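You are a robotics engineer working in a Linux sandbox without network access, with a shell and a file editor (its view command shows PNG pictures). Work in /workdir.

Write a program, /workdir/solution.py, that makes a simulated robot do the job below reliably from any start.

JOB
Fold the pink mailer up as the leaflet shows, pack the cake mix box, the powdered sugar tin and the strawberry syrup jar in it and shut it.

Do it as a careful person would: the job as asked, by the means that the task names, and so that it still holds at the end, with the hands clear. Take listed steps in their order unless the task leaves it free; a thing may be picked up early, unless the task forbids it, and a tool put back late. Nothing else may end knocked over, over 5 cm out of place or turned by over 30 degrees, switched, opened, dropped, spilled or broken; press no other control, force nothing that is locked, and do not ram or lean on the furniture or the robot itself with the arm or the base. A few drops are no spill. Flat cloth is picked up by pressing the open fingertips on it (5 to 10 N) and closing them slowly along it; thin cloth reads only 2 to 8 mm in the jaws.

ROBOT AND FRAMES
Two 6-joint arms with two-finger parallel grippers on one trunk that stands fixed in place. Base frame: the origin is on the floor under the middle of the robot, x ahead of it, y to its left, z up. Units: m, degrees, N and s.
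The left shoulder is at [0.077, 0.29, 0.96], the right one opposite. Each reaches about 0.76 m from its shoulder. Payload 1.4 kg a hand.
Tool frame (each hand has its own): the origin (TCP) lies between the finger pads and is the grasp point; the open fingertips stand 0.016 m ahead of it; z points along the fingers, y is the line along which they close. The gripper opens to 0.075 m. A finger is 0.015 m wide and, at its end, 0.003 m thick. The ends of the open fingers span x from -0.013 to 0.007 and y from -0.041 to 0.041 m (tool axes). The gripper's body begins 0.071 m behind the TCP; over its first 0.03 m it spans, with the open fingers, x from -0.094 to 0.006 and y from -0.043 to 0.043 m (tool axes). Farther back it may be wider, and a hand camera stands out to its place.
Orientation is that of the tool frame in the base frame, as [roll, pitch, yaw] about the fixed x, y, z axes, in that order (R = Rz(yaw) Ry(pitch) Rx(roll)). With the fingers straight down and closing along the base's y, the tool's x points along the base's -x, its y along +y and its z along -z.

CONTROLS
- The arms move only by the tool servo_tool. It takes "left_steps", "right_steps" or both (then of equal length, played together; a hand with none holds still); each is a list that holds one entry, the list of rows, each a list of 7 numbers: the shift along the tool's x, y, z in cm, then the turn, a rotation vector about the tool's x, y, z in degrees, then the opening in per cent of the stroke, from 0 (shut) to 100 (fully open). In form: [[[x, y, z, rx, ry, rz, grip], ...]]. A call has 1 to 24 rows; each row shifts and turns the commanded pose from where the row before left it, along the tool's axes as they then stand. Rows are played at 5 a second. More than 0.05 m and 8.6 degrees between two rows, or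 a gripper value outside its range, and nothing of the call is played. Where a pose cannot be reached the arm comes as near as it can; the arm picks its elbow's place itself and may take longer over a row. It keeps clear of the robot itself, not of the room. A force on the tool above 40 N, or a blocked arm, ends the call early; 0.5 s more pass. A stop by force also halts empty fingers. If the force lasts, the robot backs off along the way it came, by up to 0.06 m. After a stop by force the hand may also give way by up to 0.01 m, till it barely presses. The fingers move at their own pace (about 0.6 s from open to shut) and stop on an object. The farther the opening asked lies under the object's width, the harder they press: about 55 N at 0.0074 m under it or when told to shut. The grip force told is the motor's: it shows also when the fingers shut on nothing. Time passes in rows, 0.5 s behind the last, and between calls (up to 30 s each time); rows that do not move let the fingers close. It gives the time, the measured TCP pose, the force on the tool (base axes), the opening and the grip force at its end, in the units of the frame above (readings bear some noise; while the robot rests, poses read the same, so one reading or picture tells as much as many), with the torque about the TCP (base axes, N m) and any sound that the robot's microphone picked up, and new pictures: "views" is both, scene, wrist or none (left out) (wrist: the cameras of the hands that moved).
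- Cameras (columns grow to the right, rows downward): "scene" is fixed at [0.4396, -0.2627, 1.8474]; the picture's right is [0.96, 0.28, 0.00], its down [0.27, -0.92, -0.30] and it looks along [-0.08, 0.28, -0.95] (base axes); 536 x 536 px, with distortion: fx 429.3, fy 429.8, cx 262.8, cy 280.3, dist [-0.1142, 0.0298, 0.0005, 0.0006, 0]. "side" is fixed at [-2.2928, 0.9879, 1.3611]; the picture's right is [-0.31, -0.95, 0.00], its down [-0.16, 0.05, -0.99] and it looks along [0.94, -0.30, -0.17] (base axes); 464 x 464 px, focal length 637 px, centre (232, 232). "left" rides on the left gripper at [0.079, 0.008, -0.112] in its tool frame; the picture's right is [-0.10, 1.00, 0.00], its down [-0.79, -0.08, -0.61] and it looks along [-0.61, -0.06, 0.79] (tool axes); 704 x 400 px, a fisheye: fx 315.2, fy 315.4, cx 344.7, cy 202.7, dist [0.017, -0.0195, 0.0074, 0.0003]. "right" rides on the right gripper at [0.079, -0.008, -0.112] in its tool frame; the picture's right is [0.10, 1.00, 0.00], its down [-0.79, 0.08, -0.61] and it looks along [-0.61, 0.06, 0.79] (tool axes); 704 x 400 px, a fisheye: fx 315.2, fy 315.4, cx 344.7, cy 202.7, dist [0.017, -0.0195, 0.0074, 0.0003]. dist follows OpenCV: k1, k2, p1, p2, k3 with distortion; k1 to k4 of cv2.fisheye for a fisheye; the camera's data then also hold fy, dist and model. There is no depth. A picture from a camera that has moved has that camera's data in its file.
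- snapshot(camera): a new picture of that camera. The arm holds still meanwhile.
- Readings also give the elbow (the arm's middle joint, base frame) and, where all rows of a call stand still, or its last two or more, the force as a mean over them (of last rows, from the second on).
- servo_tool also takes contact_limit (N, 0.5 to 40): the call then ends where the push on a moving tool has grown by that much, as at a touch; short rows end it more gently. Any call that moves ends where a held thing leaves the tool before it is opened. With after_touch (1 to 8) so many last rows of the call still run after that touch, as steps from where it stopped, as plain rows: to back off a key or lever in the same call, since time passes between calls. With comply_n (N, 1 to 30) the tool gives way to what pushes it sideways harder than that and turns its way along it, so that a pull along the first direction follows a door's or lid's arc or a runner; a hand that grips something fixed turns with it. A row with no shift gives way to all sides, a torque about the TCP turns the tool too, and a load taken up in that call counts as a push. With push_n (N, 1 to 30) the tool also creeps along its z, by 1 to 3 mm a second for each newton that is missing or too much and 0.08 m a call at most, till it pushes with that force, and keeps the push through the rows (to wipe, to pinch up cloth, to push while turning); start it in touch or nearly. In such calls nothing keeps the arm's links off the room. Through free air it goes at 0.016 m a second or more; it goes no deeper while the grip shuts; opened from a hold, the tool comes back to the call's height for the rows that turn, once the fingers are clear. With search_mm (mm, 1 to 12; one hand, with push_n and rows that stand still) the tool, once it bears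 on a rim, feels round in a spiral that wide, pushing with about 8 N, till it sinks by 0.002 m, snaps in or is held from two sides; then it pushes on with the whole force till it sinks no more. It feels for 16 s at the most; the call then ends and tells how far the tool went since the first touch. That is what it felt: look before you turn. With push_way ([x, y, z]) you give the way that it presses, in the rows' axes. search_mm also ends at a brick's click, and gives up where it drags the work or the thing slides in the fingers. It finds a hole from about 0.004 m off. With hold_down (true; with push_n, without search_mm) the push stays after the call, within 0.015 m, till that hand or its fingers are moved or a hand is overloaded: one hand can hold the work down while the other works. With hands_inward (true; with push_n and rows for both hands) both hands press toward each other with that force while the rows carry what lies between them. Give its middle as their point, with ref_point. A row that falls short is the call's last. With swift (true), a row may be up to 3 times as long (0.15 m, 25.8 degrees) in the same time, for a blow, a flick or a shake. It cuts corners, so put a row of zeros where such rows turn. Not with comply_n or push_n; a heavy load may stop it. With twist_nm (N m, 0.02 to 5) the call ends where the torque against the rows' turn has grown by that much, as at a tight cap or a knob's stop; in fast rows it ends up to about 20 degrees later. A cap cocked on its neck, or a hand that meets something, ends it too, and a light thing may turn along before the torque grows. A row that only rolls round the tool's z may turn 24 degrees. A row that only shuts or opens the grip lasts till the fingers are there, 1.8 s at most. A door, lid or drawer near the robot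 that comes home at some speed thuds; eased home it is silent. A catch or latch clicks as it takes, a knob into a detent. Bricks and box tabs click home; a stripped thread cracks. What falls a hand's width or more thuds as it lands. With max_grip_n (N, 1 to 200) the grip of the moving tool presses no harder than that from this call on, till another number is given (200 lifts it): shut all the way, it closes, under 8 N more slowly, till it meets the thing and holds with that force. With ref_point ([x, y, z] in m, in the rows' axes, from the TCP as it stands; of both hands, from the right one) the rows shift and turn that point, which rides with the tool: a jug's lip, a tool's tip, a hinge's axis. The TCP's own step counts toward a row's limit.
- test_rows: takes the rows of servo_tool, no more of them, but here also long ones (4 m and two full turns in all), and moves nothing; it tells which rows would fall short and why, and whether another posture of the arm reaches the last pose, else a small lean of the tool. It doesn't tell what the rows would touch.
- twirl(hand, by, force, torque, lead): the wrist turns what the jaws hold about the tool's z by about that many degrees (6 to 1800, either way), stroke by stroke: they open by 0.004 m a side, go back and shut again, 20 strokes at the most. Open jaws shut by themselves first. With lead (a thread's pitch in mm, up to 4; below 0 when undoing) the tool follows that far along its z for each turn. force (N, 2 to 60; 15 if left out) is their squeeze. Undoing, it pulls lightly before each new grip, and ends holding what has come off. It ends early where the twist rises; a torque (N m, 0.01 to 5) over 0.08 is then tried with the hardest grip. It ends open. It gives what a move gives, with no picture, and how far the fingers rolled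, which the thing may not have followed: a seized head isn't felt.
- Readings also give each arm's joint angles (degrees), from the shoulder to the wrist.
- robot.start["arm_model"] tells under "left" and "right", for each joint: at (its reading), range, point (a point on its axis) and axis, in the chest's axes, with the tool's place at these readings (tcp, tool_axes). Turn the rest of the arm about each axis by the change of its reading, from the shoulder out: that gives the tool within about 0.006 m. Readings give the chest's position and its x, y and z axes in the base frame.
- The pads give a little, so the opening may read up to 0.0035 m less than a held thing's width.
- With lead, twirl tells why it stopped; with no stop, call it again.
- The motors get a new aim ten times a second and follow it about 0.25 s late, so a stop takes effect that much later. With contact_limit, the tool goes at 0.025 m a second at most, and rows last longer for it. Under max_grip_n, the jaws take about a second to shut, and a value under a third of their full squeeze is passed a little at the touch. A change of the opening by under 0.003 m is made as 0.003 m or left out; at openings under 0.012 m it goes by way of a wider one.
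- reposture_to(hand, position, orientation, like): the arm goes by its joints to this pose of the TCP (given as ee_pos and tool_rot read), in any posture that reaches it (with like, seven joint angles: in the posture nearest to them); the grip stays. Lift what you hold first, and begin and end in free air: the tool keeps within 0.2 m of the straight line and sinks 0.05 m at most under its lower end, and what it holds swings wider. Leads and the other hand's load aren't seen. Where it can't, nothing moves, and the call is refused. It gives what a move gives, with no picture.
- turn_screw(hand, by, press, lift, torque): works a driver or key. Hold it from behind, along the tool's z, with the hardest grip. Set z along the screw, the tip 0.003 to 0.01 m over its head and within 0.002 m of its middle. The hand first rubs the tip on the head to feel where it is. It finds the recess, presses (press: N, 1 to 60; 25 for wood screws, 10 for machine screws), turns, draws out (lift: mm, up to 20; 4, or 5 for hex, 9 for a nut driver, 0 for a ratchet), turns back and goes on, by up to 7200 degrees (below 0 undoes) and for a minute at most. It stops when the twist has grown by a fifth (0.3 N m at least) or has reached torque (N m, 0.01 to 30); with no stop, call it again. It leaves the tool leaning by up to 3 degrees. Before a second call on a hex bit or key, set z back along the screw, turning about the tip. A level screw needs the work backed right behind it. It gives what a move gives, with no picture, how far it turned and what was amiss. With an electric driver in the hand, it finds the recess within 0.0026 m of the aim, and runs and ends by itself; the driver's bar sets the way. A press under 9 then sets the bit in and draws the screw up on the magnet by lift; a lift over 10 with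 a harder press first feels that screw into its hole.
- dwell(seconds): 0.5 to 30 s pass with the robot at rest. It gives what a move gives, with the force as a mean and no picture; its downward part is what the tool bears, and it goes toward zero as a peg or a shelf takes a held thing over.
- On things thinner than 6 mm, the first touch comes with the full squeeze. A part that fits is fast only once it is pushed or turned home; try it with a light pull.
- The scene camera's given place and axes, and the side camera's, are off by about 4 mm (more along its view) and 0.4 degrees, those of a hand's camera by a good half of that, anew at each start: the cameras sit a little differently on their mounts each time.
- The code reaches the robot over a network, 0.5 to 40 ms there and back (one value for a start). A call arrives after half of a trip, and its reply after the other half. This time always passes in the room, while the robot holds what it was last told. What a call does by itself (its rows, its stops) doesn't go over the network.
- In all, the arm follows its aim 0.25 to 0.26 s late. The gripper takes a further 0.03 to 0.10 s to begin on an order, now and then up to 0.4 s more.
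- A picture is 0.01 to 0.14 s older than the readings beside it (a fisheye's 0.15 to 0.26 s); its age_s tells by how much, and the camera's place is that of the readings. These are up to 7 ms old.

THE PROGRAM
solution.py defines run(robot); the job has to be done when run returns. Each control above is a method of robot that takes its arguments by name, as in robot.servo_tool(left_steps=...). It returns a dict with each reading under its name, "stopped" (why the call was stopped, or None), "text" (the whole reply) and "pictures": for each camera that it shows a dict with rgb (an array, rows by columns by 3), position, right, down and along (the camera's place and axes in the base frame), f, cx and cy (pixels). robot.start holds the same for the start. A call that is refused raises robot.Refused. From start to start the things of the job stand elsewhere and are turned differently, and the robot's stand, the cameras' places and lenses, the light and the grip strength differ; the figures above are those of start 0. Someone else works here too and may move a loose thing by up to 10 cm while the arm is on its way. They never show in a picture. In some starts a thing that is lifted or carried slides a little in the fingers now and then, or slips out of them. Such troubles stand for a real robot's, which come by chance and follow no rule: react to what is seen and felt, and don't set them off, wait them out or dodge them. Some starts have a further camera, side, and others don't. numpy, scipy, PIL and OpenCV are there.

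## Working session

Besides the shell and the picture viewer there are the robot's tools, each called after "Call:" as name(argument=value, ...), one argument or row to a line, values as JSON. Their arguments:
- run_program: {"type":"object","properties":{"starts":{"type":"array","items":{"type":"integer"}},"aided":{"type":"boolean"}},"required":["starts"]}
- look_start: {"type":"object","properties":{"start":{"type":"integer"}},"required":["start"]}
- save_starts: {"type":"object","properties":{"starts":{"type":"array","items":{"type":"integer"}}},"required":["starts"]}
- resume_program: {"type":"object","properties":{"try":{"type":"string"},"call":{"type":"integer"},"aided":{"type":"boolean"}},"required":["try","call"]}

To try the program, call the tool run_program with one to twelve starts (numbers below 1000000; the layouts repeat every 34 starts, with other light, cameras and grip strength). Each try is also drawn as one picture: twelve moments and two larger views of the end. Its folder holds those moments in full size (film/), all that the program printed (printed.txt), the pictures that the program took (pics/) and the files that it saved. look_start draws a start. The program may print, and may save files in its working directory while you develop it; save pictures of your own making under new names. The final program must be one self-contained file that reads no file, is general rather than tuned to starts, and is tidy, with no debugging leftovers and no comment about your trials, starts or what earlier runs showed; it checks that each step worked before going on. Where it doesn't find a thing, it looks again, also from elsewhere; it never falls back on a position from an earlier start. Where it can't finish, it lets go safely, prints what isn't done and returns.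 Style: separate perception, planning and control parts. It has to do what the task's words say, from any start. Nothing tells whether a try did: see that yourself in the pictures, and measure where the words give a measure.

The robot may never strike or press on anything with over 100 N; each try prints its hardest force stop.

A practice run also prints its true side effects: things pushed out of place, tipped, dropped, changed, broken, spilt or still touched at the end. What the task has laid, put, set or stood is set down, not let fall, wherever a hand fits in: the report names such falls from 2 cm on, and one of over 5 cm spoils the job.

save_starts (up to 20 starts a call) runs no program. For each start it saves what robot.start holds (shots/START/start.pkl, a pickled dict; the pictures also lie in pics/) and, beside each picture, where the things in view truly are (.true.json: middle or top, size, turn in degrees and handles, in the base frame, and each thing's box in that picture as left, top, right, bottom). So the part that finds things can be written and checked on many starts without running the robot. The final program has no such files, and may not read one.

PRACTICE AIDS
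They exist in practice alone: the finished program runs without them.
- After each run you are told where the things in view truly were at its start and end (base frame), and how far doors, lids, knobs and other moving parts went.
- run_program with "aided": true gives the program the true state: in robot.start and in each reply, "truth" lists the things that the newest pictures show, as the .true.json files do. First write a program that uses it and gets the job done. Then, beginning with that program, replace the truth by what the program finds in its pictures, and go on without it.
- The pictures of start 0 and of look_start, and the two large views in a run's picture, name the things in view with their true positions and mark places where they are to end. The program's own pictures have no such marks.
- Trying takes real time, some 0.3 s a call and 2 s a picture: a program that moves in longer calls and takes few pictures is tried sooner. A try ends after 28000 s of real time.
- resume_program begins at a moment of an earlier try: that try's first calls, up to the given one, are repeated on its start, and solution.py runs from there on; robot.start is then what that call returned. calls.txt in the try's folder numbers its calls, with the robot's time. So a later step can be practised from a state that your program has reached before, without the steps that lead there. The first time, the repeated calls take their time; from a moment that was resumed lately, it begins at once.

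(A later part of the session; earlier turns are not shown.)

View /tmp/a.png

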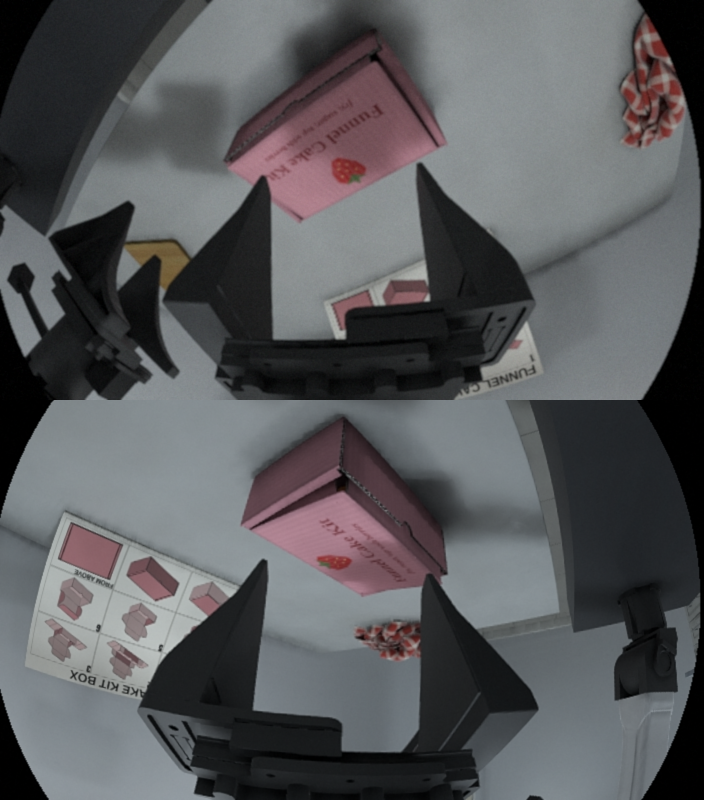

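Call:
run_program(
  starts=[312,313,314,315,316,317,318,319,320,321,322,323],
  aided=true,
)

```text
start 312: the program ran to its end; ended at 1077 s after 1082 calls; force stops 0; side effects: none; picture: runs/105_start312/film.png
truly, at the start (base frame, m): pink mailer middle [0.278, 0.197, 0.741], turned -61.0 degrees; cake mix box middle [0.654, -0.024, 0.766], turned -37.0 degrees; pink mailer inside top [0.282, 0.199, 0.743], turned -61.0 degrees; powdered sugar tin middle [0.585, -0.083, 0.766], turned -52.0 degrees; strawberry syrup jar middle [0.555, -0.166, 0.773], turned -40.0 degrees; pink mailer right inner wall middle [0.385, 0.0, 0.741], turned to 0.0 degrees (shut 90.0, open 0.0); pink mailer right front ear middle [0.253, 0.03, 0.741], turned to -0.0 degrees (shut 90.0, open 0.0); pink mailer right wall top middle [0.367, 0.035, 0.741], turned to 0.0 degrees (shut 90.0, open 0.0); pink mailer right outer wall middle [0.347, 0.07, 0.741], turned to 0.0 degrees (shut 90.0, open 0.0); pink mailer front wall middle [0.188, 0.148, 0.741], turned to 0.0 degrees (shut 90.0, open 0.0); pink mailer back wall middle [0.369, 0.247, 0.741], turned to -0.0 degrees (shut 90.0, open 0.0); pink mailer right back ear middle [0.432, 0.127, 0.741], turned to 0.0 degrees (shut 90.0, open 0.0); pink mailer left outer wall middle [0.209, 0.324, 0.741], turned to 0.0 degrees (shut 90.0, open 0.0); pink mailer left front ear middle [0.124, 0.267, 0.741], turned to -0.0 degrees (shut 90.0, open 0.0); pink mailer left back ear middle [0.303, 0.364, 0.741], turned to 0.0 degrees (shut 90.0, open 0.0); pink mailer lid middle [0.458, 0.295, 0.741], turned to 0.0 degrees (shut 90.0, open 0.0)
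truly, at the end (base frame, m): pink mailer middle [0.373, 0.089, 0.741], turned -88.0 degrees; cake mix box middle [0.376, 0.122, 0.757], turned 3.0 degrees; pink mailer inside top [0.377, 0.09, 0.743], turned -88.0 degrees; powdered sugar tin middle [0.4, 0.059, 0.757], turned -89.0 degrees; strawberry syrup jar middle [0.341, 0.053, 0.764], turned -15.0 degrees; pink mailer left wall top middle [0.369, 0.195, 0.814], turned to 92.7 degrees (shut 90.0, open 0.0); pink mailer left outer wall middle [0.369, 0.198, 0.778], turned to 89.6 degrees (shut 90.0, open 0.0); pink mailer left lid wing middle [0.37, 0.186, 0.785], turned to 90.3 degrees (shut 90.0, open 0.0); pink mailer left inner wall middle [0.369, 0.191, 0.778], turned to 86.7 degrees (shut 90.0, open 0.0); pink mailer left back ear middle [0.405, 0.196, 0.776], turned to 89.6 degrees (shut 90.0, open 0.0); pink mailer lid middle [0.373, 0.089, 0.812], turned to 90.9 degrees (shut 90.0, open 0.0); pink mailer front wall middle [0.306, 0.087, 0.778], turned to 89.3 degrees (shut 90.0, open 0.0); pink mailer tuck flap middle [0.309, 0.087, 0.777], turned to 88.8 degrees (shut 90.0, open 0.0); mailer leaflet middle [0.592, 0.578, 0.873], turned -44.0 degrees; pink mailer back wall middle [0.439, 0.092, 0.778], turned to 91.0 degrees (shut 90.0, open 0.0); pink mailer right wall top middle [0.377, -0.016, 0.815], turned to 80.1 degrees (shut 90.0, open 0.0)
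truly, parts that move: pink mailer right inner wall turns from 90 (shut) to 0 (open) degrees: 0 at the start, 0 to 109.7 on the way, 99.3 at the end; pink mailer right front ear turns from 90 (shut) to 0 (open) degrees: -0 at the start, -47.3 to 171.7 on the way, 89.6 at the end; pink mailer right wall top turns from 90 (shut) to 0 (open) degrees: 0 at the start, -0.2 to 98.3 on the way, 80.1 at the end; pink mailer right outer wall turns from 90 (shut) to 0 (open) degrees: 0 at the start, -0.1 to 90.4 on the way, 89.7 at the end; pink mailer front wall turns from 90 (shut) to 0 (open) degrees: 0 at the start, 0 to 155.5 on the way, 89.3 at the end; pink mailer back wall turns from 90 (shut) to 0 (open) degrees: -0 at the start, -0.1 to 92 on the way, 91 at the end; pink mailer right back ear turns from 90 (shut) to 0 (open) degrees: 0 at the start, 0 to 172 on the way, 89.6 at the end; pink mailer left outer wall turns from 90 (shut) to 0 (open) degrees: 0 at the start, 0 to 90.4 on the way, 89.6 at the end

start 313: the program ran to its end; ended at 1097 s after 1117 calls; force stops 0; side effects: none; picture: runs/105_start313/film.png
truly, at the start (base frame, m): pink mailer middle [0.436, 0.226, 0.741], turned -51.0 degrees; cake mix box middle [0.542, -0.146, 0.766], turned 39.0 degrees; pink mailer inside top [0.439, 0.228, 0.743], turned -51.0 degrees; powdered sugar tin middle [0.583, -0.227, 0.766], turned 24.0 degrees; strawberry syrup jar middle [0.656, -0.276, 0.773], turned 36.0 degrees; pink mailer front wall middle [0.356, 0.161, 0.741], turned to 0.0 degrees (shut 90.0, open 0.0); pink mailer left front ear middle [0.272, 0.267, 0.741], turned to -0.0 degrees (shut 90.0, open 0.0); pink mailer left outer wall middle [0.344, 0.338, 0.741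], turned to 0.0 degrees (shut 90.0, open 0.0); pink mailer right front ear middle [0.442, 0.057, 0.741], turned to -0.0 degrees (shut 90.0, open 0.0); pink mailer left wall top middle [0.319, 0.369, 0.741], turned to 0.0 degrees (shut 90.0, open 0.0); pink mailer right outer wall middle [0.527, 0.113, 0.741], turned to 0.0 degrees (shut 90.0, open 0.0); pink mailer back wall middle [0.516, 0.291, 0.741], turned to -0.0 degrees (shut 90.0, open 0.0); pink mailer left inner wall middle [0.294, 0.4, 0.741], turned to 0.0 degrees (shut 90.0, open 0.0); pink mailer left back ear middle [0.43, 0.395, 0.741], turned to 0.0 degrees (shut 90.0, open 0.0); pink mailer right wall top middle [0.552, 0.082, 0.741], turned to 0.0 degrees (shut 90.0, open 0.0); pink mailer right back ear middle [0.6, 0.185, 0.741], turned to 0.0 degrees (shut 90.0, open 0.0)
truly, at the end (base frame, m): pink mailer middle [0.383, 0.131, 0.741], turned -88.0 degrees; cake mix box middle [0.385, 0.165, 0.757], turned 1.0 degrees; pink mailer inside top [0.387, 0.131, 0.743], turned -88.0 degrees; powdered sugar tin middle [0.409, 0.097, 0.757], turned -9.0 degrees; strawberry syrup jar middle [0.351, 0.095, 0.764], turned 82.0 degrees; pink mailer left wall top middle [0.38, 0.236, 0.814], turned to 93.4 degrees (shut 90.0, open 0.0); pink mailer left front ear middle [0.344, 0.235, 0.777], turned to 89.6 degrees (shut 90.0, open 0.0); pink mailer left outer wall middle [0.38, 0.24, 0.778], turned to 89.6 degrees (shut 90.0, open 0.0); pink mailer left lid wing middle [0.381, 0.227, 0.785], turned to 91.5 degrees (shut 90.0, open 0.0); pink mailer left inner wall middle [0.38, 0.233, 0.778], turned to 86.0 degrees (shut 90.0, open 0.0); pink mailer left back ear middle [0.416, 0.237, 0.776], turned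 to 89.6 degrees (shut 90.0, open 0.0); pink mailer front wall middle [0.316, 0.129, 0.778], turned to 89.3 degrees (shut 90.0, open 0.0); pink mailer lid middle [0.383, 0.131, 0.812], turned to 91.0 degrees (shut 90.0, open 0.0); pink mailer tuck flap middle [0.319, 0.129, 0.777], turned to 88.7 degrees (shut 90.0, open 0.0); pink mailer back wall middle [0.449, 0.133, 0.778], turned to 91.0 degrees (shut 90.0, open 0.0); pink mailer right wall top middle [0.386, 0.026, 0.815], turned to 90.2 degrees (shut 90.0, open 0.0)
truly, parts that move: pink mailer front wall turns from 90 (shut) to 0 (open) degrees: 0 at the start, 0 to 165.7 on the way, 89.3 at the end; pink mailer left front ear turns from 90 (shut) to 0 (open) degrees: -0 at the start, -78.8 to 168.4 on the way, 89.6 at the end; pink mailer left outer wall turns from 90 (shut) to 0 (open) degrees: 0 at the start, 0 to 90.4 on the way, 89.6 at the end; pink mailer right front ear turns from 90 (shut) to 0 (open) degrees: -0 at the start, -78.8 to 172 on the way, 89.6 at the end; pink mailer left wall top turns from 90 (shut) to 0 (open) degrees: 0 at the start, -2.5 to 98 on the way, 93.4 at the end; pink mailer right outer wall turns from 90 (shut) to 0 (open) degrees: 0 at the start, -0.2 to 90.4 on the way, 89.6 at the end; pink mailer back wall turns from 90 (shut) to 0 (open) degrees: -0 at the start, -0.1 to 91.9 on the way, 91 at the end; pink mailer left inner wall turns from 90 (shut) to 0 (open) degrees: 0 at the start, 0 to 107.9 on the way, 86 at the end

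start 314: the program ran to its end; ended at 1031 s after 995 calls; force stops 0; side effects: none; picture: runs/105_start314/film.png
truly, at the start (base frame, m): pink mailer middle [0.304, 0.057, 0.741], turned -64.0 degrees; cake mix box middle [0.623, -0.114, 0.766], turned 49.0 degrees; pink mailer inside top [0.307, 0.059, 0.743], turned -64.0 degrees; powdered sugar tin middle [0.677, -0.187, 0.766], turned 34.0 degrees; strawberry syrup jar middle [0.757, -0.223, 0.773], turned 46.0 degrees; pink mailer back wall middle [0.397, 0.102, 0.741], turned to -0.0 degrees (shut 90.0, open 0.0); pink mailer right inner wall middle [0.401, -0.144, 0.741], turned to 0.0 degrees (shut 90.0, open 0.0); pink mailer right wall top middle [0.384, -0.109, 0.741], turned to 0.0 degrees (shut 90.0, open 0.0); pink mailer right front ear middle [0.271, -0.109, 0.741], turned to -0.0 degrees (shut 90.0, open 0.0); pink mailer front wall middle [0.211, 0.013, 0.741], turned to 0.0 degrees (shut 90.0, open 0.0); pink mailer left outer wall middle [0.241, 0.188, 0.741], turned to 0.0 degrees (shut 90.0, open 0.0); pink mailer right outer wall middle [0.367, -0.073, 0.741], turned to 0.0 degrees (shut 90.0, open 0.0); pink mailer left back ear middle [0.336, 0.223, 0.741], turned to 0.0 degrees (shut 90.0, open 0.0); pink mailer right back ear middle [0.454, -0.02, 0.741], turned to 0.0 degrees (shut 90.0, open 0.0); pink mailer left wall top middle [0.223, 0.224, 0.741], turned to 0.0 degrees (shut 90.0, open 0.0); pink mailer lid middle [0.488, 0.147, 0.741], turned to 0.0 degrees (shut 90.0, open 0.0)
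truly, at the end (base frame, m): pink mailer middle [0.376, 0.028, 0.741], turned -93.0 degrees; cake mix box middle [0.383, 0.063, 0.757], turned -2.0 degrees; pink mailer inside top [0.38, 0.028, 0.743], turned -93.0 degrees; powdered sugar tin middle [0.405, -0.005, 0.757], turned 47.0 degrees; strawberry syrup jar middle [0.344, -0.015, 0.764], turned -162.0 degrees; pink mailer left wall top middle [0.381, 0.133, 0.814], turned to 93.4 degrees (shut 90.0, open 0.0); pink mailer left front ear middle [0.344, 0.135, 0.777], turned to 89.6 degrees (shut 90.0, open 0.0); pink mailer left outer wall middle [0.381, 0.136, 0.778], turned to 89.6 degrees (shut 90.0, open 0.0); pink mailer left lid wing middle [0.381, 0.125, 0.785], turned to 89.2 degrees (shut 90.0, open 0.0); pink mailer left inner wall middle [0.381, 0.129, 0.778], turned to 86.0 degrees (shut 90.0, open 0.0); pink mailer left back ear middle [0.417, 0.131, 0.776], turned to 89.6 degrees (shut 90.0, open 0.0); pink mailer right wall top middle [0.372, -0.077, 0.815], turned to 80.1 degrees (shut 90.0, open 0.0); pink mailer right front ear middle [0.335, -0.075, 0.777], turned to 89.6 degrees (shut 90.0, open 0.0); pink mailer right outer wall middle [0.372, -0.08, 0.778], turned to 89.7 degrees (shut 90.0, open 0.0); pink mailer right inner wall middle [0.372, -0.073, 0.78], turned to 99.2 degrees (shut 90.0, open 0.0); pink mailer right lid wing middle [0.373, -0.069, 0.785], turned to 90.1 degrees (shut 90.0, open 0.0)
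truly, parts that move: pink mailer back wall turns from 90 (shut) to 0 (open) degrees: -0 at the start, -0.1 to 92 on the way, 91 at the end; pink mailer right inner wall turns from 90 (shut) to 0 (open) degrees: 0 at the start, 0 to 109.4 on the way, 99.2 at the end; pink mailer right wall top turns from 90 (shut) to 0 (open) degrees: 0 at the start, -0.2 to 97.9 on the way, 80.1 at the end; pink mailer right front ear turns from 90 (shut) to 0 (open) degrees: -0 at the start, -55.5 to 172 on the way, 89.6 at the end; pink mailer front wall turns from 90 (shut) to 0 (open) degrees: 0 at the start, 0 to 158.7 on the way, 89.3 at the end; pink mailer left outer wall turns from 90 (shut) to 0 (open) degrees: 0 at the start, 0 to 90.3 on the way, 89.6 at the end; pink mailer right outer wall turns from 90 (shut) to 0 (open) degrees: 0 at the start, 0 to 90.4 on the way, 89.7 at the end; pink mailer left back ear turns from 90 (shut) to 0 (open) degrees: 0 at the start, 0 to 169.2 on the way, 89.6 at the end

start 315: the program ran to its end; ended at 836 s after 672 calls; force stops 0; side effects: none; picture: runs/105_start315/film.png
truly, at the start (base frame, m): pink mailer middle [0.295, 0.187, 0.741], turned -71.0 degrees; cake mix box middle [0.608, -0.085, 0.766], turned 146.0 degrees; pink mailer inside top [0.299, 0.188, 0.743], turned -71.0 degrees; powdered sugar tin middle [0.674, -0.022, 0.766], turned 131.0 degrees; strawberry syrup jar middle [0.7, 0.062, 0.773], turned 143.0 degrees; pink mailer right inner wall middle [0.368, -0.025, 0.741], turned to 0.0 degrees (shut 90.0, open 0.0); pink mailer right wall top middle [0.355, 0.012, 0.741], turned to 0.0 degrees (shut 90.0, open 0.0); pink mailer right outer wall middle [0.342, 0.05, 0.741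], turned to 0.0 degrees (shut 90.0, open 0.0); pink mailer right front ear middle [0.243, 0.026, 0.741], turned to -0.0 degrees (shut 90.0, open 0.0); pink mailer back wall middle [0.392, 0.22, 0.741], turned to -0.0 degrees (shut 90.0, open 0.0); pink mailer left back ear middle [0.347, 0.347, 0.741], turned to 0.0 degrees (shut 90.0, open 0.0); pink mailer left outer wall middle [0.248, 0.324, 0.741], turned to 0.0 degrees (shut 90.0, open 0.0); pink mailer left wall top middle [0.235, 0.361, 0.741], turned to 0.0 degrees (shut 90.0, open 0.0); pink mailer left lid wing middle [0.448, 0.371, 0.741], turned to 0.0 degrees (shut 90.0, open 0.0); pink mailer lid middle [0.488, 0.253, 0.741], turned to 0.0 degrees (shut 90.0, open 0.0); pink mailer right back ear middle [0.435, 0.092, 0.741], turned to 0.0 degrees (shut 90.0, open 0.0)
truly, at the end (base frame, m): pink mailer middle [0.382, 0.032, 0.741], turned -90.0 degrees; cake mix box middle [0.608, -0.085, 0.766], turned 146.0 degrees; pink mailer inside top [0.386, 0.032, 0.743], turned -90.0 degrees; powdered sugar tin middle [0.674, -0.022, 0.766], turned 131.0 degrees; strawberry syrup jar middle [0.7, 0.062, 0.773], turned 143.0 degrees; pink mailer left lid wing middle [0.451, 0.157, 0.88], turned to 0.3 degrees (shut 90.0, open 0.0); pink mailer left wall top middle [0.382, 0.137, 0.814], turned to 93.8 degrees (shut 90.0, open 0.0); pink mailer left front ear middle [0.345, 0.137, 0.777], turned to 89.6 degrees (shut 90.0, open 0.0); pink mailer left outer wall middle [0.382, 0.14, 0.778], turned to 89.6 degrees (shut 90.0, open 0.0); pink mailer left inner wall middle [0.382, 0.133, 0.778], turned to 85.6 degrees (shut 90.0, open 0.0); pink mailer right lid wing middle [0.452, -0.092, 0.88], turned to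 0.2 degrees (shut 90.0, open 0.0); pink mailer left back ear middle [0.419, 0.137, 0.777], turned to 89.6 degrees (shut 90.0, open 0.0); pink mailer right wall top middle [0.382, -0.073, 0.814], turned to 92.5 degrees (shut 90.0, open 0.0); mailer leaflet middle [0.595, 0.518, 0.873], turned -39.0 degrees; pink mailer right front ear middle [0.345, -0.073, 0.777], turned to 89.6 degrees (shut 90.0, open 0.0); pink mailer right outer wall middle [0.382, -0.077, 0.778], turned to 89.6 degrees (shut 90.0, open 0.0)
truly, parts that move: pink mailer right inner wall turns from 90 (shut) to 0 (open) degrees: 0 at the start, 0 to 108.7 on the way, 86.9 at the end; pink mailer right wall top turns from 90 (shut) to 0 (open) degrees: 0 at the start, -0.2 to 97.9 on the way, 92.5 at the end; pink mailer right outer wall turns from 90 (shut) to 0 (open) degrees: 0 at the start, 0 to 90.4 on the way, 89.6 at the end; pink mailer right front ear turns from 90 (shut) to 0 (open) degrees: -0 at the start, -57.3 to 172 on the way, 89.6 at the end; pink mailer back wall turns from 90 (shut) to 0 (open) degrees: -0 at the start, -0.1 to 92 on the way, 87.8 at the end; pink mailer left back ear turns from 90 (shut) to 0 (open) degrees: 0 at the start, 0 to 160.9 on the way, 89.6 at the end; pink mailer left outer wall turns from 90 (shut) to 0 (open) degrees: 0 at the start, 0 to 90.3 on the way, 89.6 at the end; pink mailer left wall top turns from 90 (shut) to 0 (open) degrees: 0 at the start, -0.7 to 98.2 on the way, 93.8 at the end

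start 316: the program ran to its end; ended at 1040 s after 1061 calls; force stops 0; side effects: none; picture: runs/105_start316/film.png
truly, at the start (base frame, m): pink mailer middle [0.36, 0.146, 0.741], turned -73.0 degrees; cake mix box middle [0.542, -0.156, 0.766], turned 54.0 degrees; pink mailer inside top [0.364, 0.147, 0.743], turned -73.0 degrees; powdered sugar tin middle [0.603, -0.224, 0.766], turned 39.0 degrees; strawberry syrup jar middle [0.686, -0.253, 0.773], turned 51.0 degrees; pink mailer front wall middle [0.262, 0.116, 0.741], turned to 0.0 degrees (shut 90.0, open 0.0); pink mailer right front ear middle [0.302, -0.013, 0.741], turned to -0.0 degrees (shut 90.0, open 0.0); pink mailer right outer wall middle [0.402, 0.007, 0.741], turned to 0.0 degrees (shut 90.0, open 0.0); pink mailer right wall top middle [0.414, -0.031, 0.741], turned to 0.0 degrees (shut 90.0, open 0.0); pink mailer back wall middle [0.459, 0.176, 0.741], turned to -0.0 degrees (shut 90.0, open 0.0); pink mailer right back ear middle [0.497, 0.047, 0.741], turned to 0.0 degrees (shut 90.0, open 0.0); pink mailer left front ear middle [0.223, 0.245, 0.741], turned to -0.0 degrees (shut 90.0, open 0.0); pink mailer right inner wall middle [0.426, -0.068, 0.741], turned to 0.0 degrees (shut 90.0, open 0.0); pink mailer left outer wall middle [0.317, 0.285, 0.741], turned to 0.0 degrees (shut 90.0, open 0.0); pink mailer left wall top middle [0.306, 0.323, 0.741], turned to 0.0 degrees (shut 90.0, open 0.0); pink mailer left back ear middle [0.418, 0.305, 0.741], turned to 0.0 degrees (shut 90.0, open 0.0)
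truly, at the end (base frame, m): pink mailer middle [0.392, 0.174, 0.741], turned -87.0 degrees; cake mix box middle [0.393, 0.207, 0.757], turned 4.0 degrees; pink mailer inside top [0.396, 0.174, 0.743], turned -87.0 degrees; powdered sugar tin middle [0.426, 0.142, 0.757], turned 93.0 degrees; strawberry syrup jar middle [0.365, 0.135, 0.764], turned 124.0 degrees; pink mailer left wall top middle [0.386, 0.279, 0.814], turned to 93.0 degrees (shut 90.0, open 0.0); pink mailer left front ear middle [0.35, 0.277, 0.777], turned to 89.6 degrees (shut 90.0, open 0.0); pink mailer left outer wall middle [0.386, 0.282, 0.778], turned to 89.6 degrees (shut 90.0, open 0.0); pink mailer left lid wing middle [0.388, 0.269, 0.785], turned to 92.8 degrees (shut 90.0, open 0.0); pink mailer left inner wall middle [0.387, 0.275, 0.778], turned to 86.5 degrees (shut 90.0, open 0.0); pink mailer left back ear middle [0.422, 0.281, 0.776], turned to 89.6 degrees (shut 90.0, open 0.0); pink mailer lid middle [0.393, 0.174, 0.812], turned to 91.0 degrees (shut 90.0, open 0.0); pink mailer front wall middle [0.326, 0.17, 0.778], turned to 89.3 degrees (shut 90.0, open 0.0); pink mailer tuck flap middle [0.329, 0.17, 0.777], turned to 88.7 degrees (shut 90.0, open 0.0); pink mailer back wall middle [0.458, 0.178, 0.778], turned to 91.0 degrees (shut 90.0, open 0.0); pink mailer right wall top middle [0.398, 0.069, 0.815], turned to 86.9 degrees (shut 90.0, open 0.0)
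truly, parts that move: pink mailer front wall turns from 90 (shut) to 0 (open) degrees: 0 at the start, 0 to 154.4 on the way, 89.3 at the end; pink mailer right front ear turns from 90 (shut) to 0 (open) degrees: -0 at the start, -40.8 to 171.9 on the way, 89.6 at the end; pink mailer right outer wall turns from 90 (shut) to 0 (open) degrees: 0 at the start, 0 to 90.3 on the way, 89.6 at the end; pink mailer right wall top turns from 90 (shut) to 0 (open) degrees: 0 at the start, -0.3 to 97.6 on the way, 86.9 at the end; pink mailer back wall turns from 90 (shut) to 0 (open) degrees: -0 at the start, -0.1 to 91.9 on the way, 91 at the end; pink mailer right back ear turns from 90 (shut) to 0 (open) degrees: 0 at the start, 0 to 167.6 on the way, 89.6 at the end; pink mailer left front ear turns from 90 (shut) to 0 (open) degrees: -0 at the start, -40.8 to 169 on the way, 89.6 at the end; pink mailer right inner wall turns from 90 (shut) to 0 (open) degrees: 0 at the start, 0 to 109.9 on the way, 92.6 at the end

start 317: the program ran to its end; ended at 998 s after 930 calls; force stops 0; side effects: none; picture: runs/105_start317/film.png
truly, at the start (base frame, m): pink mailer middle [0.367, 0.161, 0.741], turned -62.0 degrees; cake mix box middle [0.375, -0.173, 0.766], turned 85.0 degrees; pink mailer inside top [0.37, 0.163, 0.743], turned -62.0 degrees; powdered sugar tin middle [0.462, -0.2, 0.766], turned 70.0 degrees; strawberry syrup jar middle [0.549, -0.182, 0.773], turned 82.0 degrees; pink mailer right front ear middle [0.34, -0.006, 0.741], turned to -0.0 degrees (shut 90.0, open 0.0); pink mailer front wall middle [0.276, 0.113, 0.741], turned to 0.0 degrees (shut 90.0, open 0.0); small goods board middle [0.459, -0.185, 0.746], turned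 82.0 degrees; pink mailer right inner wall middle [0.471, -0.037, 0.741], turned to 0.0 degrees (shut 90.0, open 0.0); pink mailer right wall top middle [0.453, -0.002, 0.741], turned to 0.0 degrees (shut 90.0, open 0.0); pink mailer right outer wall middle [0.434, 0.033, 0.741], turned to 0.0 degrees (shut 90.0, open 0.0); pink mailer left front ear middle [0.214, 0.233, 0.741], turned to -0.0 degrees (shut 90.0, open 0.0); pink mailer left outer wall middle [0.299, 0.29, 0.741], turned to 0.0 degrees (shut 90.0, open 0.0); pink mailer back wall middle [0.458, 0.209, 0.741], turned to -0.0 degrees (shut 90.0, open 0.0); pink mailer left wall top middle [0.281, 0.325, 0.741], turned to 0.0 degrees (shut 90.0, open 0.0); pink mailer left back ear middle [0.394, 0.328, 0.741], turned to 0.0 degrees (shut 90.0, open 0.0)
truly, at the end (base frame, m): pink mailer middle [0.373, 0.099, 0.741], turned -86.0 degrees; cake mix box middle [0.373, 0.137, 0.757], turned 5.0 degrees; pink mailer inside top [0.377, 0.099, 0.743], turned -86.0 degrees; powdered sugar tin middle [0.403, 0.072, 0.757], turned -5.0 degrees; strawberry syrup jar middle [0.344, 0.062, 0.764], turned 6.0 degrees; pink mailer left wall top middle [0.366, 0.204, 0.814], turned to 93.4 degrees (shut 90.0, open 0.0); pink mailer left front ear middle [0.33, 0.202, 0.777], turned to 89.6 degrees (shut 90.0, open 0.0); pink mailer left outer wall middle [0.366, 0.207, 0.778], turned to 89.6 degrees (shut 90.0, open 0.0); pink mailer left lid wing middle [0.367, 0.196, 0.785], turned to 90.9 degrees (shut 90.0, open 0.0); pink mailer left inner wall middle [0.367, 0.2, 0.778], turned to 86.0 degrees (shut 90.0, open 0.0); pink mailer left back ear middle [0.402, 0.206, 0.776], turned to 89.6 degrees (shut 90.0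, open 0.0); pink mailer lid middle [0.373, 0.099, 0.812], turned to 91.0 degrees (shut 90.0, open 0.0); pink mailer front wall middle [0.306, 0.095, 0.778], turned to 89.3 degrees (shut 90.0, open 0.0); pink mailer tuck flap middle [0.309, 0.095, 0.777], turned to 88.7 degrees (shut 90.0, open 0.0); small goods board middle [0.459, -0.185, 0.746], turned 82.0 degrees; pink mailer back wall middle [0.439, 0.103, 0.778], turned to 91.0 degrees (shut 90.0, open 0.0)
truly, parts that move: pink mailer right front ear turns from 90 (shut) to 0 (open) degrees: -0 at the start, -54 to 171.9 on the way, 89.6 at the end; pink mailer front wall turns from 90 (shut) to 0 (open) degrees: 0 at the start, 0 to 158 on the way, 89.3 at the end; pink mailer right inner wall turns from 90 (shut) to 0 (open) degrees: 0 at the start, 0 to 136.8 on the way, 88 at the end; pink mailer right wall top turns from 90 (shut) to 0 (open) degrees: 0 at the start, -0.7 to 94.2 on the way, 91.5 at the end; pink mailer right outer wall turns from 90 (shut) to 0 (open) degrees: 0 at the start, 0 to 90.4 on the way, 89.6 at the end; pink mailer left front ear turns from 90 (shut) to 0 (open) degrees: -0 at the start, -54 to 168.5 on the way, 89.6 at the end; pink mailer left outer wall turns from 90 (shut) to 0 (open) degrees: 0 at the start, 0 to 90.4 on the way, 89.6 at the end; pink mailer back wall turns from 90 (shut) to 0 (open) degrees: -0 at the start, -0.2 to 92 on the way, 91 at the end

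start 318: the program ran to its end; ended at 817 s after 842 calls; force stops 0; side effects: none; picture: runs/105_start318/film.png
truly, at the start (base frame, m): pink mailer middle [0.308, 0.157, 0.741], turned -114.0 degrees; cake mix box middle [0.571, -0.21, 0.766], turned -106.0 degrees; pink mailer inside top [0.312, 0.156, 0.743], turned -114.0 degrees; powdered sugar tin middle [0.491, -0.166, 0.766], turned -121.0 degrees; strawberry syrup jar middle [0.403, -0.167, 0.773], turned -109.0 degrees; pink mailer back wall middle [0.403, 0.116, 0.741], turned to -0.0 degrees (shut 90.0, open 0.0); pink mailer right outer wall middle [0.249, 0.025, 0.741], turned to 0.0 degrees (shut 90.0, open 0.0); pink mailer right back ear middle [0.346, -0.007, 0.741], turned to 0.0 degrees (shut 90.0, open 0.0); pink mailer front wall middle [0.214, 0.199, 0.741], turned to 0.0 degrees (shut 90.0, open 0.0); pink mailer right wall top middle [0.233, -0.012, 0.741], turned to 0.0 degrees (shut 90.0, open 0.0); pink mailer right front ear middle [0.16, 0.075, 0.741], turned to -0.0 degrees (shut 90.0, open 0.0); pink mailer lid middle [0.495, 0.075, 0.741], turned to 0.0 degrees (shut 90.0, open 0.0); pink mailer right inner wall middle [0.217, -0.048, 0.741], turned to 0.0 degrees (shut 90.0, open 0.0); pink mailer right lid wing middle [0.445, -0.04, 0.741], turned to 0.0 degrees (shut 90.0, open 0.0); pink mailer left outer wall middle [0.367, 0.29, 0.741], turned to 0.0 degrees (shut 90.0, open 0.0); pink mailer left back ear middle [0.456, 0.24, 0.741], turned to 0.0 degrees (shut 90.0, open 0.0)
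truly, at the end (base frame, m): pink mailer middle [0.401, 0.264, 0.742], turned -91.0 degrees; cake mix box middle [0.571, -0.21, 0.766], turned -106.0 degrees; pink mailer inside top [0.405, 0.264, 0.743], turned -91.0 degrees; powdered sugar tin middle [0.491, -0.166, 0.766], turned -121.0 degrees; strawberry syrup jar middle [0.403, -0.167, 0.773], turned -109.0 degrees; pink mailer left front ear middle [0.365, 0.369, 0.778], turned to 92.3 degrees (shut 90.0, open 0.0); pink mailer front wall middle [0.333, 0.266, 0.778], turned to 88.1 degrees (shut 90.0, open 0.0); pink mailer left outer wall middle [0.404, 0.409, 0.742], turned to 0.0 degrees (shut 90.0, open 0.0); pink mailer left inner wall middle [0.406, 0.487, 0.753], turned to 18.4 degrees (shut 90.0, open 0.0); pink mailer left wall top middle [0.405, 0.449, 0.742], turned to -0.0 degrees (shut 90.0, open 0.0); pink mailer left back ear middle [0.478, 0.373, 0.787], turned to 80.2 degrees (shut 90.0, open 0.0); pink mailer right front ear middle [0.361, 0.161, 0.778], turned to 90.8 degrees (shut 90.0, open 0.0); pink mailer right inner wall middle [0.398, 0.132, 0.828], turned to 80.0 degrees (shut 90.0, open 0.0); pink mailer back wall middle [0.495, 0.262, 0.765], turned to 39.7 degrees (shut 90.0, open 0.0); pink mailer left lid wing middle [0.577, 0.385, 0.83], turned to 0.0 degrees (shut 90.0, open 0.0); pink mailer right outer wall middle [0.398, 0.133, 0.77], turned to 50.1 degrees (shut 90.0, open 0.0)
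truly, parts that move: pink mailer back wall turns from 90 (shut) to 0 (open) degrees: -0 at the start, -0.8 to 92 on the way, 39.7 at the end; pink mailer right outer wall turns from 90 (shut) to 0 (open) degrees: 0 at the start, 0 to 90.4 on the way, 50.1 at the end; pink mailer right back ear turns from 90 (shut) to 0 (open) degrees: 0 at the start, 0 to 172 on the way, 92.8 at the end; pink mailer front wall turns from 90 (shut) to 0 (open) degrees: 0 at the start, 0 to 153 on the way, 88.1 at the end; pink mailer right wall top turns from 90 (shut) to 0 (open) degrees: 0 at the start, -8.7 to 50 on the way, 7.1 at the end; pink mailer right front ear turns from 90 (shut) to 0 (open) degrees: -0 at the start, -43.6 to 171.3 on the way, 90.8 at the end; pink mailer lid turns from 90 (shut) to 0 (open) degrees: 0 at the start, -0.4 to 0.1 on the way, -0.3 at the end; pink mailer right inner wall turns from 90 (shut) to 0 (open) degrees: 0 at the start, 0 to 138.9 on the way, 80 at the end

start 319: the program ran to its end; ended at 641 s after 536 calls; force stops 1, the hardest at 40 N; side effects: none; picture: runs/105_start319/film.png
truly, at the start (base frame, m): pink mailer middle [0.332, 0.172, 0.741], turned -31.0 degrees; cake mix box middle [0.543, -0.098, 0.766], turned 128.0 degrees; pink mailer inside top [0.334, 0.175, 0.743], turned -31.0 degrees; powdered sugar tin middle [0.625, -0.059, 0.766], turned 113.0 degrees; strawberry syrup jar middle [0.676, 0.014, 0.773], turned 125.0 degrees; pink mailer back wall middle [0.386, 0.26, 0.741], turned to -0.0 degrees (shut 90.0, open 0.0); pink mailer right front ear middle [0.395, 0.014, 0.741], turned to -0.0 degrees (shut 90.0, open 0.0); pink mailer front wall middle [0.279, 0.084, 0.741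], turned to 0.0 degrees (shut 90.0, open 0.0); pink mailer left outer wall middle [0.208, 0.247, 0.741], turned to 0.0 degrees (shut 90.0, open 0.0); pink mailer right outer wall middle [0.456, 0.096, 0.741], turned to 0.0 degrees (shut 90.0, open 0.0); pink mailer left back ear middle [0.27, 0.329, 0.741], turned to 0.0 degrees (shut 90.0, open 0.0); pink mailer right back ear middle [0.5, 0.188, 0.741], turned to 0.0 degrees (shut 90.0, open 0.0); pink mailer lid middle [0.439, 0.346, 0.741], turned to 0.0 degrees (shut 90.0, open 0.0); pink mailer left front ear middle [0.164, 0.155, 0.741], turned to -0.0 degrees (shut 90.0, open 0.0); pink mailer left wall top middle [0.174, 0.268, 0.741], turned to 0.0 degrees (shut 90.0, open 0.0); pink mailer right wall top middle [0.49, 0.075, 0.741], turned to 0.0 degrees (shut 90.0, open 0.0)
truly, at the end (base frame, m): pink mailer middle [0.383, 0.261, 0.742], turned -37.0 degrees; cake mix box middle [0.543, -0.098, 0.766], turned 128.0 degrees; pink mailer inside top [0.385, 0.264, 0.743], turned -37.0 degrees; powdered sugar tin middle [0.625, -0.059, 0.766], turned 113.0 degrees; strawberry syrup jar middle [0.676, 0.014, 0.773], turned 125.0 degrees; pink mailer left inner wall middle [0.205, 0.395, 0.753], turned to 18.8 degrees (shut 90.0, open 0.0); pink mailer left wall top middle [0.235, 0.372, 0.742], turned to 0.1 degrees (shut 90.0, open 0.0); pink mailer left outer wall middle [0.267, 0.348, 0.742], turned to -0.0 degrees (shut 90.0, open 0.0); pink mailer left back ear middle [0.336, 0.423, 0.742], turned to 0.2 degrees (shut 90.0, open 0.0); pink mailer left front ear middle [0.216, 0.264, 0.758], turned to -1.2 degrees (shut 90.0, open 0.0); pink mailer left lid wing middle [0.407, 0.5, 0.742], turned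 to 0.0 degrees (shut 90.0, open 0.0); pink mailer back wall middle [0.445, 0.343, 0.742], turned to -0.0 degrees (shut 90.0, open 0.0); pink mailer front wall middle [0.324, 0.182, 0.759], turned to 29.0 degrees (shut 90.0, open 0.0); pink mailer lid middle [0.506, 0.424, 0.742], turned to 0.1 degrees (shut 90.0, open 0.0); pink mailer tuck flap middle [0.565, 0.503, 0.742], turned to 0.0 degrees (shut 90.0, open 0.0); pink mailer right back ear middle [0.552, 0.261, 0.742], turned to 0.1 degrees (shut 90.0, open 0.0)
truly, parts that move: pink mailer back wall turns from 90 (shut) to 0 (open) degrees: -0 at the start, -0.2 to 0.9 on the way, -0 at the end; pink mailer right front ear turns from 90 (shut) to 0 (open) degrees: -0 at the start, -0.1 to -0 on the way, -0.1 at the end; pink mailer front wall turns from 90 (shut) to 0 (open) degrees: 0 at the start, 0 to 57.4 on the way, 29 at the end; pink mailer left outer wall turns from 90 (shut) to 0 (open) degrees: 0 at the start, 0 to 0.1 on the way, -0 at the end; pink mailer right outer wall turns from 90 (shut) to 0 (open) degrees: 0 at the start, 0 to 0.1 on the way, -0 at the end; pink mailer left back ear turns from 90 (shut) to 0 (open) degrees: 0 at the start, 0 to 0.3 on the way, 0.2 at the end; pink mailer right back ear turns from 90 (shut) to 0 (open) degrees: 0 at the start, 0 to 0.1 on the way, 0.1 at the end; pink mailer lid turns from 90 (shut) to 0 (open) degrees: 0 at the start, 0 to 0.1 on the way, 0.1 at the end

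start 320: the program ran to its end; ended at 1023 s after 1043 calls; force stops 0; side effects: none; picture: runs/105_start320/film.png
truly, at the start (base frame, m): pink mailer middle [0.386, 0.169, 0.741], turned -80.0 degrees; cake mix box middle [0.723, -0.099, 0.766], turned -87.0 degrees; pink mailer inside top [0.39, 0.17, 0.743], turned -80.0 degrees; powdered sugar tin middle [0.633, -0.084, 0.766], turned -102.0 degrees; strawberry syrup jar middle [0.55, -0.114, 0.773], turned -90.0 degrees; pink mailer front wall middle [0.284, 0.151, 0.741], turned to 0.0 degrees (shut 90.0, open 0.0); pink mailer left outer wall middle [0.36, 0.312, 0.741], turned to 0.0 degrees (shut 90.0, open 0.0); pink mailer left front ear middle [0.262, 0.284, 0.741], turned to -0.0 degrees (shut 90.0, open 0.0); pink mailer back wall middle [0.487, 0.187, 0.741], turned to -0.0 degrees (shut 90.0, open 0.0); pink mailer left wall top middle [0.353, 0.351, 0.741], turned to 0.0 degrees (shut 90.0, open 0.0); pink mailer left back ear middle [0.462, 0.32, 0.741], turned to 0.0 degrees (shut 90.0, open 0.0); pink mailer right front ear middle [0.309, 0.018, 0.741], turned to -0.0 degrees (shut 90.0, open 0.0); pink mailer right outer wall middle [0.411, 0.026, 0.741], turned to 0.0 degrees (shut 90.0, open 0.0); pink mailer right inner wall middle [0.425, -0.052, 0.741], turned to 0.0 degrees (shut 90.0, open 0.0); pink mailer left inner wall middle [0.346, 0.39, 0.741], turned to 0.0 degrees (shut 90.0, open 0.0); pink mailer right wall top middle [0.418, -0.013, 0.741], turned to 0.0 degrees (shut 90.0, open 0.0)
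truly, at the end (base frame, m): pink mailer middle [0.369, 0.073, 0.741], turned -88.0 degrees; cake mix box middle [0.369, 0.108, 0.757], turned 2.0 degrees; pink mailer inside top [0.373, 0.073, 0.743], turned -88.0 degrees; powdered sugar tin middle [0.399, 0.038, 0.757], turned -88.0 degrees; strawberry syrup jar middle [0.338, 0.034, 0.764], turned -174.0 degrees; pink mailer left wall top middle [0.365, 0.178, 0.814], turned to 91.5 degrees (shut 90.0, open 0.0); pink mailer left front ear middle [0.329, 0.177, 0.777], turned to 89.6 degrees (shut 90.0, open 0.0); pink mailer left outer wall middle [0.365, 0.181, 0.778], turned to 89.6 degrees (shut 90.0, open 0.0); pink mailer left lid wing middle [0.366, 0.17, 0.785], turned to 89.2 degrees (shut 90.0, open 0.0); pink mailer left inner wall middle [0.366, 0.174, 0.778], turned to 87.9 degrees (shut 90.0, open 0.0); pink mailer left back ear middle [0.401, 0.179, 0.776], turned to 89.6 degrees (shut 90.0, open 0.0); pink mailer lid middle [0.37, 0.073, 0.812], turned to 91.0 degrees (shut 90.0, open 0.0); pink mailer front wall middle [0.303, 0.07, 0.778], turned to 89.3 degrees (shut 90.0, open 0.0); pink mailer tuck flap middle [0.306, 0.07, 0.777], turned to 88.7 degrees (shut 90.0, open 0.0); pink mailer right wall top middle [0.373, -0.032, 0.815], turned to 86.2 degrees (shut 90.0, open 0.0); mailer leaflet middle [0.609, 0.548, 0.873], turned -51.0 degrees
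truly, parts that move: pink mailer front wall turns from 90 (shut) to 0 (open) degrees: 0 at the start, 0 to 160.6 on the way, 89.3 at the end; pink mailer left outer wall turns from 90 (shut) to 0 (open) degrees: 0 at the start, 0 to 90.4 on the way, 89.6 at the end; pink mailer left front ear turns from 90 (shut) to 0 (open) degrees: -0 at the start, -63.9 to 172 on the way, 89.6 at the end; pink mailer back wall turns from 90 (shut) to 0 (open) degrees: -0 at the start, -0.3 to 92 on the way, 91 at the end; pink mailer left wall top turns from 90 (shut) to 0 (open) degrees: 0 at the start, -0.2 to 98.1 on the way, 91.5 at the end; pink mailer left back ear turns from 90 (shut) to 0 (open) degrees: 0 at the start, 0 to 168.4 on the way, 89.6 at the end; pink mailer right front ear turns from 90 (shut) to 0 (open) degrees: -0 at the start, -63.9 to 172 on the way, 89.6 at the end; pink mailer right outer wall turns from 90 (shut) to 0 (open) degrees: 0 at the start, -0.1 to 90.4 on the way, 89.6 at the end

start 321: the program ran to its end; ended at 1064 s after 991 calls; force stops 0; side effects: none; picture: runs/105_start321/film.png
truly, at the start (base frame, m): pink mailer middle [0.286, -0.096, 0.741], turned -125.0 degrees; cake mix box middle [0.467, -0.642, 0.766], turned -139.0 degrees; pink mailer inside top [0.29, -0.098, 0.743], turned -125.0 degrees; powdered sugar tin middle [0.424, -0.562, 0.766], turned -154.0 degrees; strawberry syrup jar middle [0.349, -0.515, 0.773], turned -142.0 degrees; pink mailer left front ear middle [0.28, 0.073, 0.741], turned to -0.0 degrees (shut 90.0, open 0.0); pink mailer front wall middle [0.202, -0.037, 0.741], turned to 0.0 degrees (shut 90.0, open 0.0); pink mailer left outer wall middle [0.369, 0.023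, 0.741], turned to 0.0 degrees (shut 90.0, open 0.0); pink mailer left wall top middle [0.392, 0.056, 0.741], turned to 0.0 degrees (shut 90.0, open 0.0); pink mailer left inner wall middle [0.414, 0.088, 0.741], turned to 0.0 degrees (shut 90.0, open 0.0); pink mailer left back ear middle [0.447, -0.043, 0.741], turned to 0.0 degrees (shut 90.0, open 0.0); pink mailer back wall middle [0.371, -0.155, 0.741], turned to -0.0 degrees (shut 90.0, open 0.0); small goods board middle [0.415, -0.575, 0.746], turned -142.0 degrees; pink mailer right front ear middle [0.126, -0.148, 0.741], turned to -0.0 degrees (shut 90.0, open 0.0); pink mailer right outer wall middle [0.203, -0.215, 0.741], turned to 0.0 degrees (shut 90.0, open 0.0); pink mailer right back ear middle [0.293, -0.265, 0.741], turned to 0.0 degrees (shut 90.0, open 0.0)
truly, at the end (base frame, m): pink mailer middle [0.376, -0.095, 0.741], turned -91.0 degrees; cake mix box middle [0.371, -0.058, 0.757], turned 179.0 degrees; pink mailer inside top [0.38, -0.095, 0.743], turned -91.0 degrees; powdered sugar tin middle [0.41, -0.128, 0.757], turned -32.0 degrees; pink mailer right wall top middle [0.374, -0.2, 0.815], turned to 80.3 degrees (shut 90.0, open 0.0); pink mailer right outer wall middle [0.374, -0.204, 0.778], turned to 89.7 degrees (shut 90.0, open 0.0); pink mailer right lid wing middle [0.375, -0.192, 0.785], turned to 90.0 degrees (shut 90.0, open 0.0); pink mailer right inner wall middle [0.374, -0.197, 0.78], turned to 99.0 degrees (shut 90.0, open 0.0); pink mailer right back ear middle [0.41, -0.201, 0.776], turned to 89.6 degrees (shut 90.0, open 0.0); small goods board middle [0.415, -0.575, 0.746], turned -142.0 degrees; dish towel middle [0.531, 0.448, 0.769], its own corners [[0.631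, 0.373, 0.741], [0.493, 0.446, 0.741], [0.379, 0.434, 0.747], [0.629, 0.44, 0.786]], 16% lying open; pink mailer lid middle [0.376, -0.095, 0.812], turned to 91.0 degrees (shut 90.0, open 0.0); pink mailer front wall middle [0.309, -0.094, 0.778], turned to 89.3 degrees (shut 90.0, open 0.0); pink mailer tuck flap middle [0.312, -0.094, 0.777], turned to 88.7 degrees (shut 90.0, open 0.0); pink mailer back wall middle [0.441, -0.096, 0.778], turned to 91.0 degrees (shut 90.0, open 0.0); pink mailer left wall top middle [0.377, 0.01, 0.815], turned to 82.4 degrees (shut 90.0, open 0.0)
truly, parts that move: pink mailer left front ear turns from 90 (shut) to 0 (open) degrees: -0 at the start, -39.7 to 172 on the way, 89.6 at the end; pink mailer front wall turns from 90 (shut) to 0 (open) degrees: 0 at the start, 0 to 153.5 on the way, 89.3 at the end; pink mailer left outer wall turns from 90 (shut) to 0 (open) degrees: 0 at the start, -0.1 to 90.7 on the way, 89.7 at the end; pink mailer left wall top turns from 90 (shut) to 0 (open) degrees: 0 at the start, -5.3 to 98.1 on the way, 82.4 at the end; pink mailer left inner wall turns from 90 (shut) to 0 (open) degrees: 0 at the start, 0 to 119.9 on the way, 97 at the end; pink mailer left back ear turns from 90 (shut) to 0 (open) degrees: 0 at the start, 0 to 168.7 on the way, 89.6 at the end; pink mailer back wall turns from 90 (shut) to 0 (open) degrees: -0 at the start, -0 to 91.9 on the way, 91 at the end; pink mailer right front ear turns from 90 (shut) to 0 (open) degrees: -0 at the start, -39.7 to 172 on the way, 89.6 at the end

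start 322: the program ran to its end; ended at 929 s after 912 calls; force stops 0; side effects: none; picture: runs/105_start322/film.png
truly, at the start (base frame, m): pink mailer middle [0.349, 0.125, 0.741], turned -63.0 degrees; cake mix box middle [0.541, -0.138, 0.766], turned 56.0 degrees; pink mailer inside top [0.353, 0.127, 0.743], turned -63.0 degrees; powdered sugar tin middle [0.604, -0.204, 0.766], turned 41.0 degrees; strawberry syrup jar middle [0.688, -0.231, 0.773], turned 53.0 degrees; pink mailer front wall middle [0.258, 0.078, 0.741], turned to 0.0 degrees (shut 90.0, open 0.0); pink mailer right front ear middle [0.321, -0.042, 0.741], turned to -0.0 degrees (shut 90.0, open 0.0); pink mailer right inner wall middle [0.452, -0.074, 0.741], turned to 0.0 degrees (shut 90.0, open 0.0); pink mailer left front ear middle [0.197, 0.199, 0.741], turned to -0.0 degrees (shut 90.0, open 0.0); pink mailer right wall top middle [0.434, -0.039, 0.741], turned to 0.0 degrees (shut 90.0, open 0.0); pink mailer right outer wall middle [0.416, -0.004, 0.741], turned to 0.0 degrees (shut 90.0, open 0.0); pink mailer left outer wall middle [0.283, 0.254, 0.741], turned to 0.0 degrees (shut 90.0, open 0.0); pink mailer back wall middle [0.441, 0.172, 0.741], turned to -0.0 degrees (shut 90.0, open 0.0); pink mailer left wall top middle [0.265, 0.289, 0.741], turned to 0.0 degrees (shut 90.0, open 0.0); small goods board middle [0.609, -0.189, 0.746], turned 53.0 degrees; pink mailer left back ear middle [0.378, 0.292, 0.741], turned to 0.0 degrees (shut 90.0, open 0.0)
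truly, at the end (base frame, m): pink mailer middle [0.382, 0.095, 0.741], turned -86.0 degrees; cake mix box middle [0.38, 0.129, 0.757], turned 4.0 degrees; pink mailer inside top [0.386, 0.095, 0.743], turned -86.0 degrees; powdered sugar tin middle [0.415, 0.064, 0.757], turned -5.0 degrees; strawberry syrup jar middle [0.353, 0.057, 0.764], turned 4.0 degrees; pink mailer left wall top middle [0.375, 0.2, 0.814], turned to 93.0 degrees (shut 90.0, open 0.0); pink mailer left outer wall middle [0.374, 0.203, 0.778], turned to 89.6 degrees (shut 90.0, open 0.0); pink mailer left lid wing middle [0.376, 0.192, 0.785], turned to 90.9 degrees (shut 90.0, open 0.0); pink mailer left inner wall middle [0.375, 0.196, 0.778], turned to 86.4 degrees (shut 90.0, open 0.0); pink mailer left back ear middle [0.41, 0.202, 0.776], turned to 89.6 degrees (shut 90.0, open 0.0); pink mailer lid middle [0.382, 0.095, 0.812], turned to 91.0 degrees (shut 90.0, open 0.0); pink mailer front wall middle [0.315, 0.091, 0.778], turned to 89.3 degrees (shut 90.0, open 0.0); pink mailer tuck flap middle [0.318, 0.091, 0.777], turned to 88.7 degrees (shut 90.0, open 0.0); pink mailer back wall middle [0.447, 0.099, 0.778], turned to 91.0 degrees (shut 90.0, open 0.0); dish towel middle [0.094, 0.727, 0.769], its own corners [[0.218, 0.745, 0.741], [0.069, 0.699, 0.741], [-0.003, 0.611, 0.747], [0.17, 0.791, 0.786]], 16% lying open
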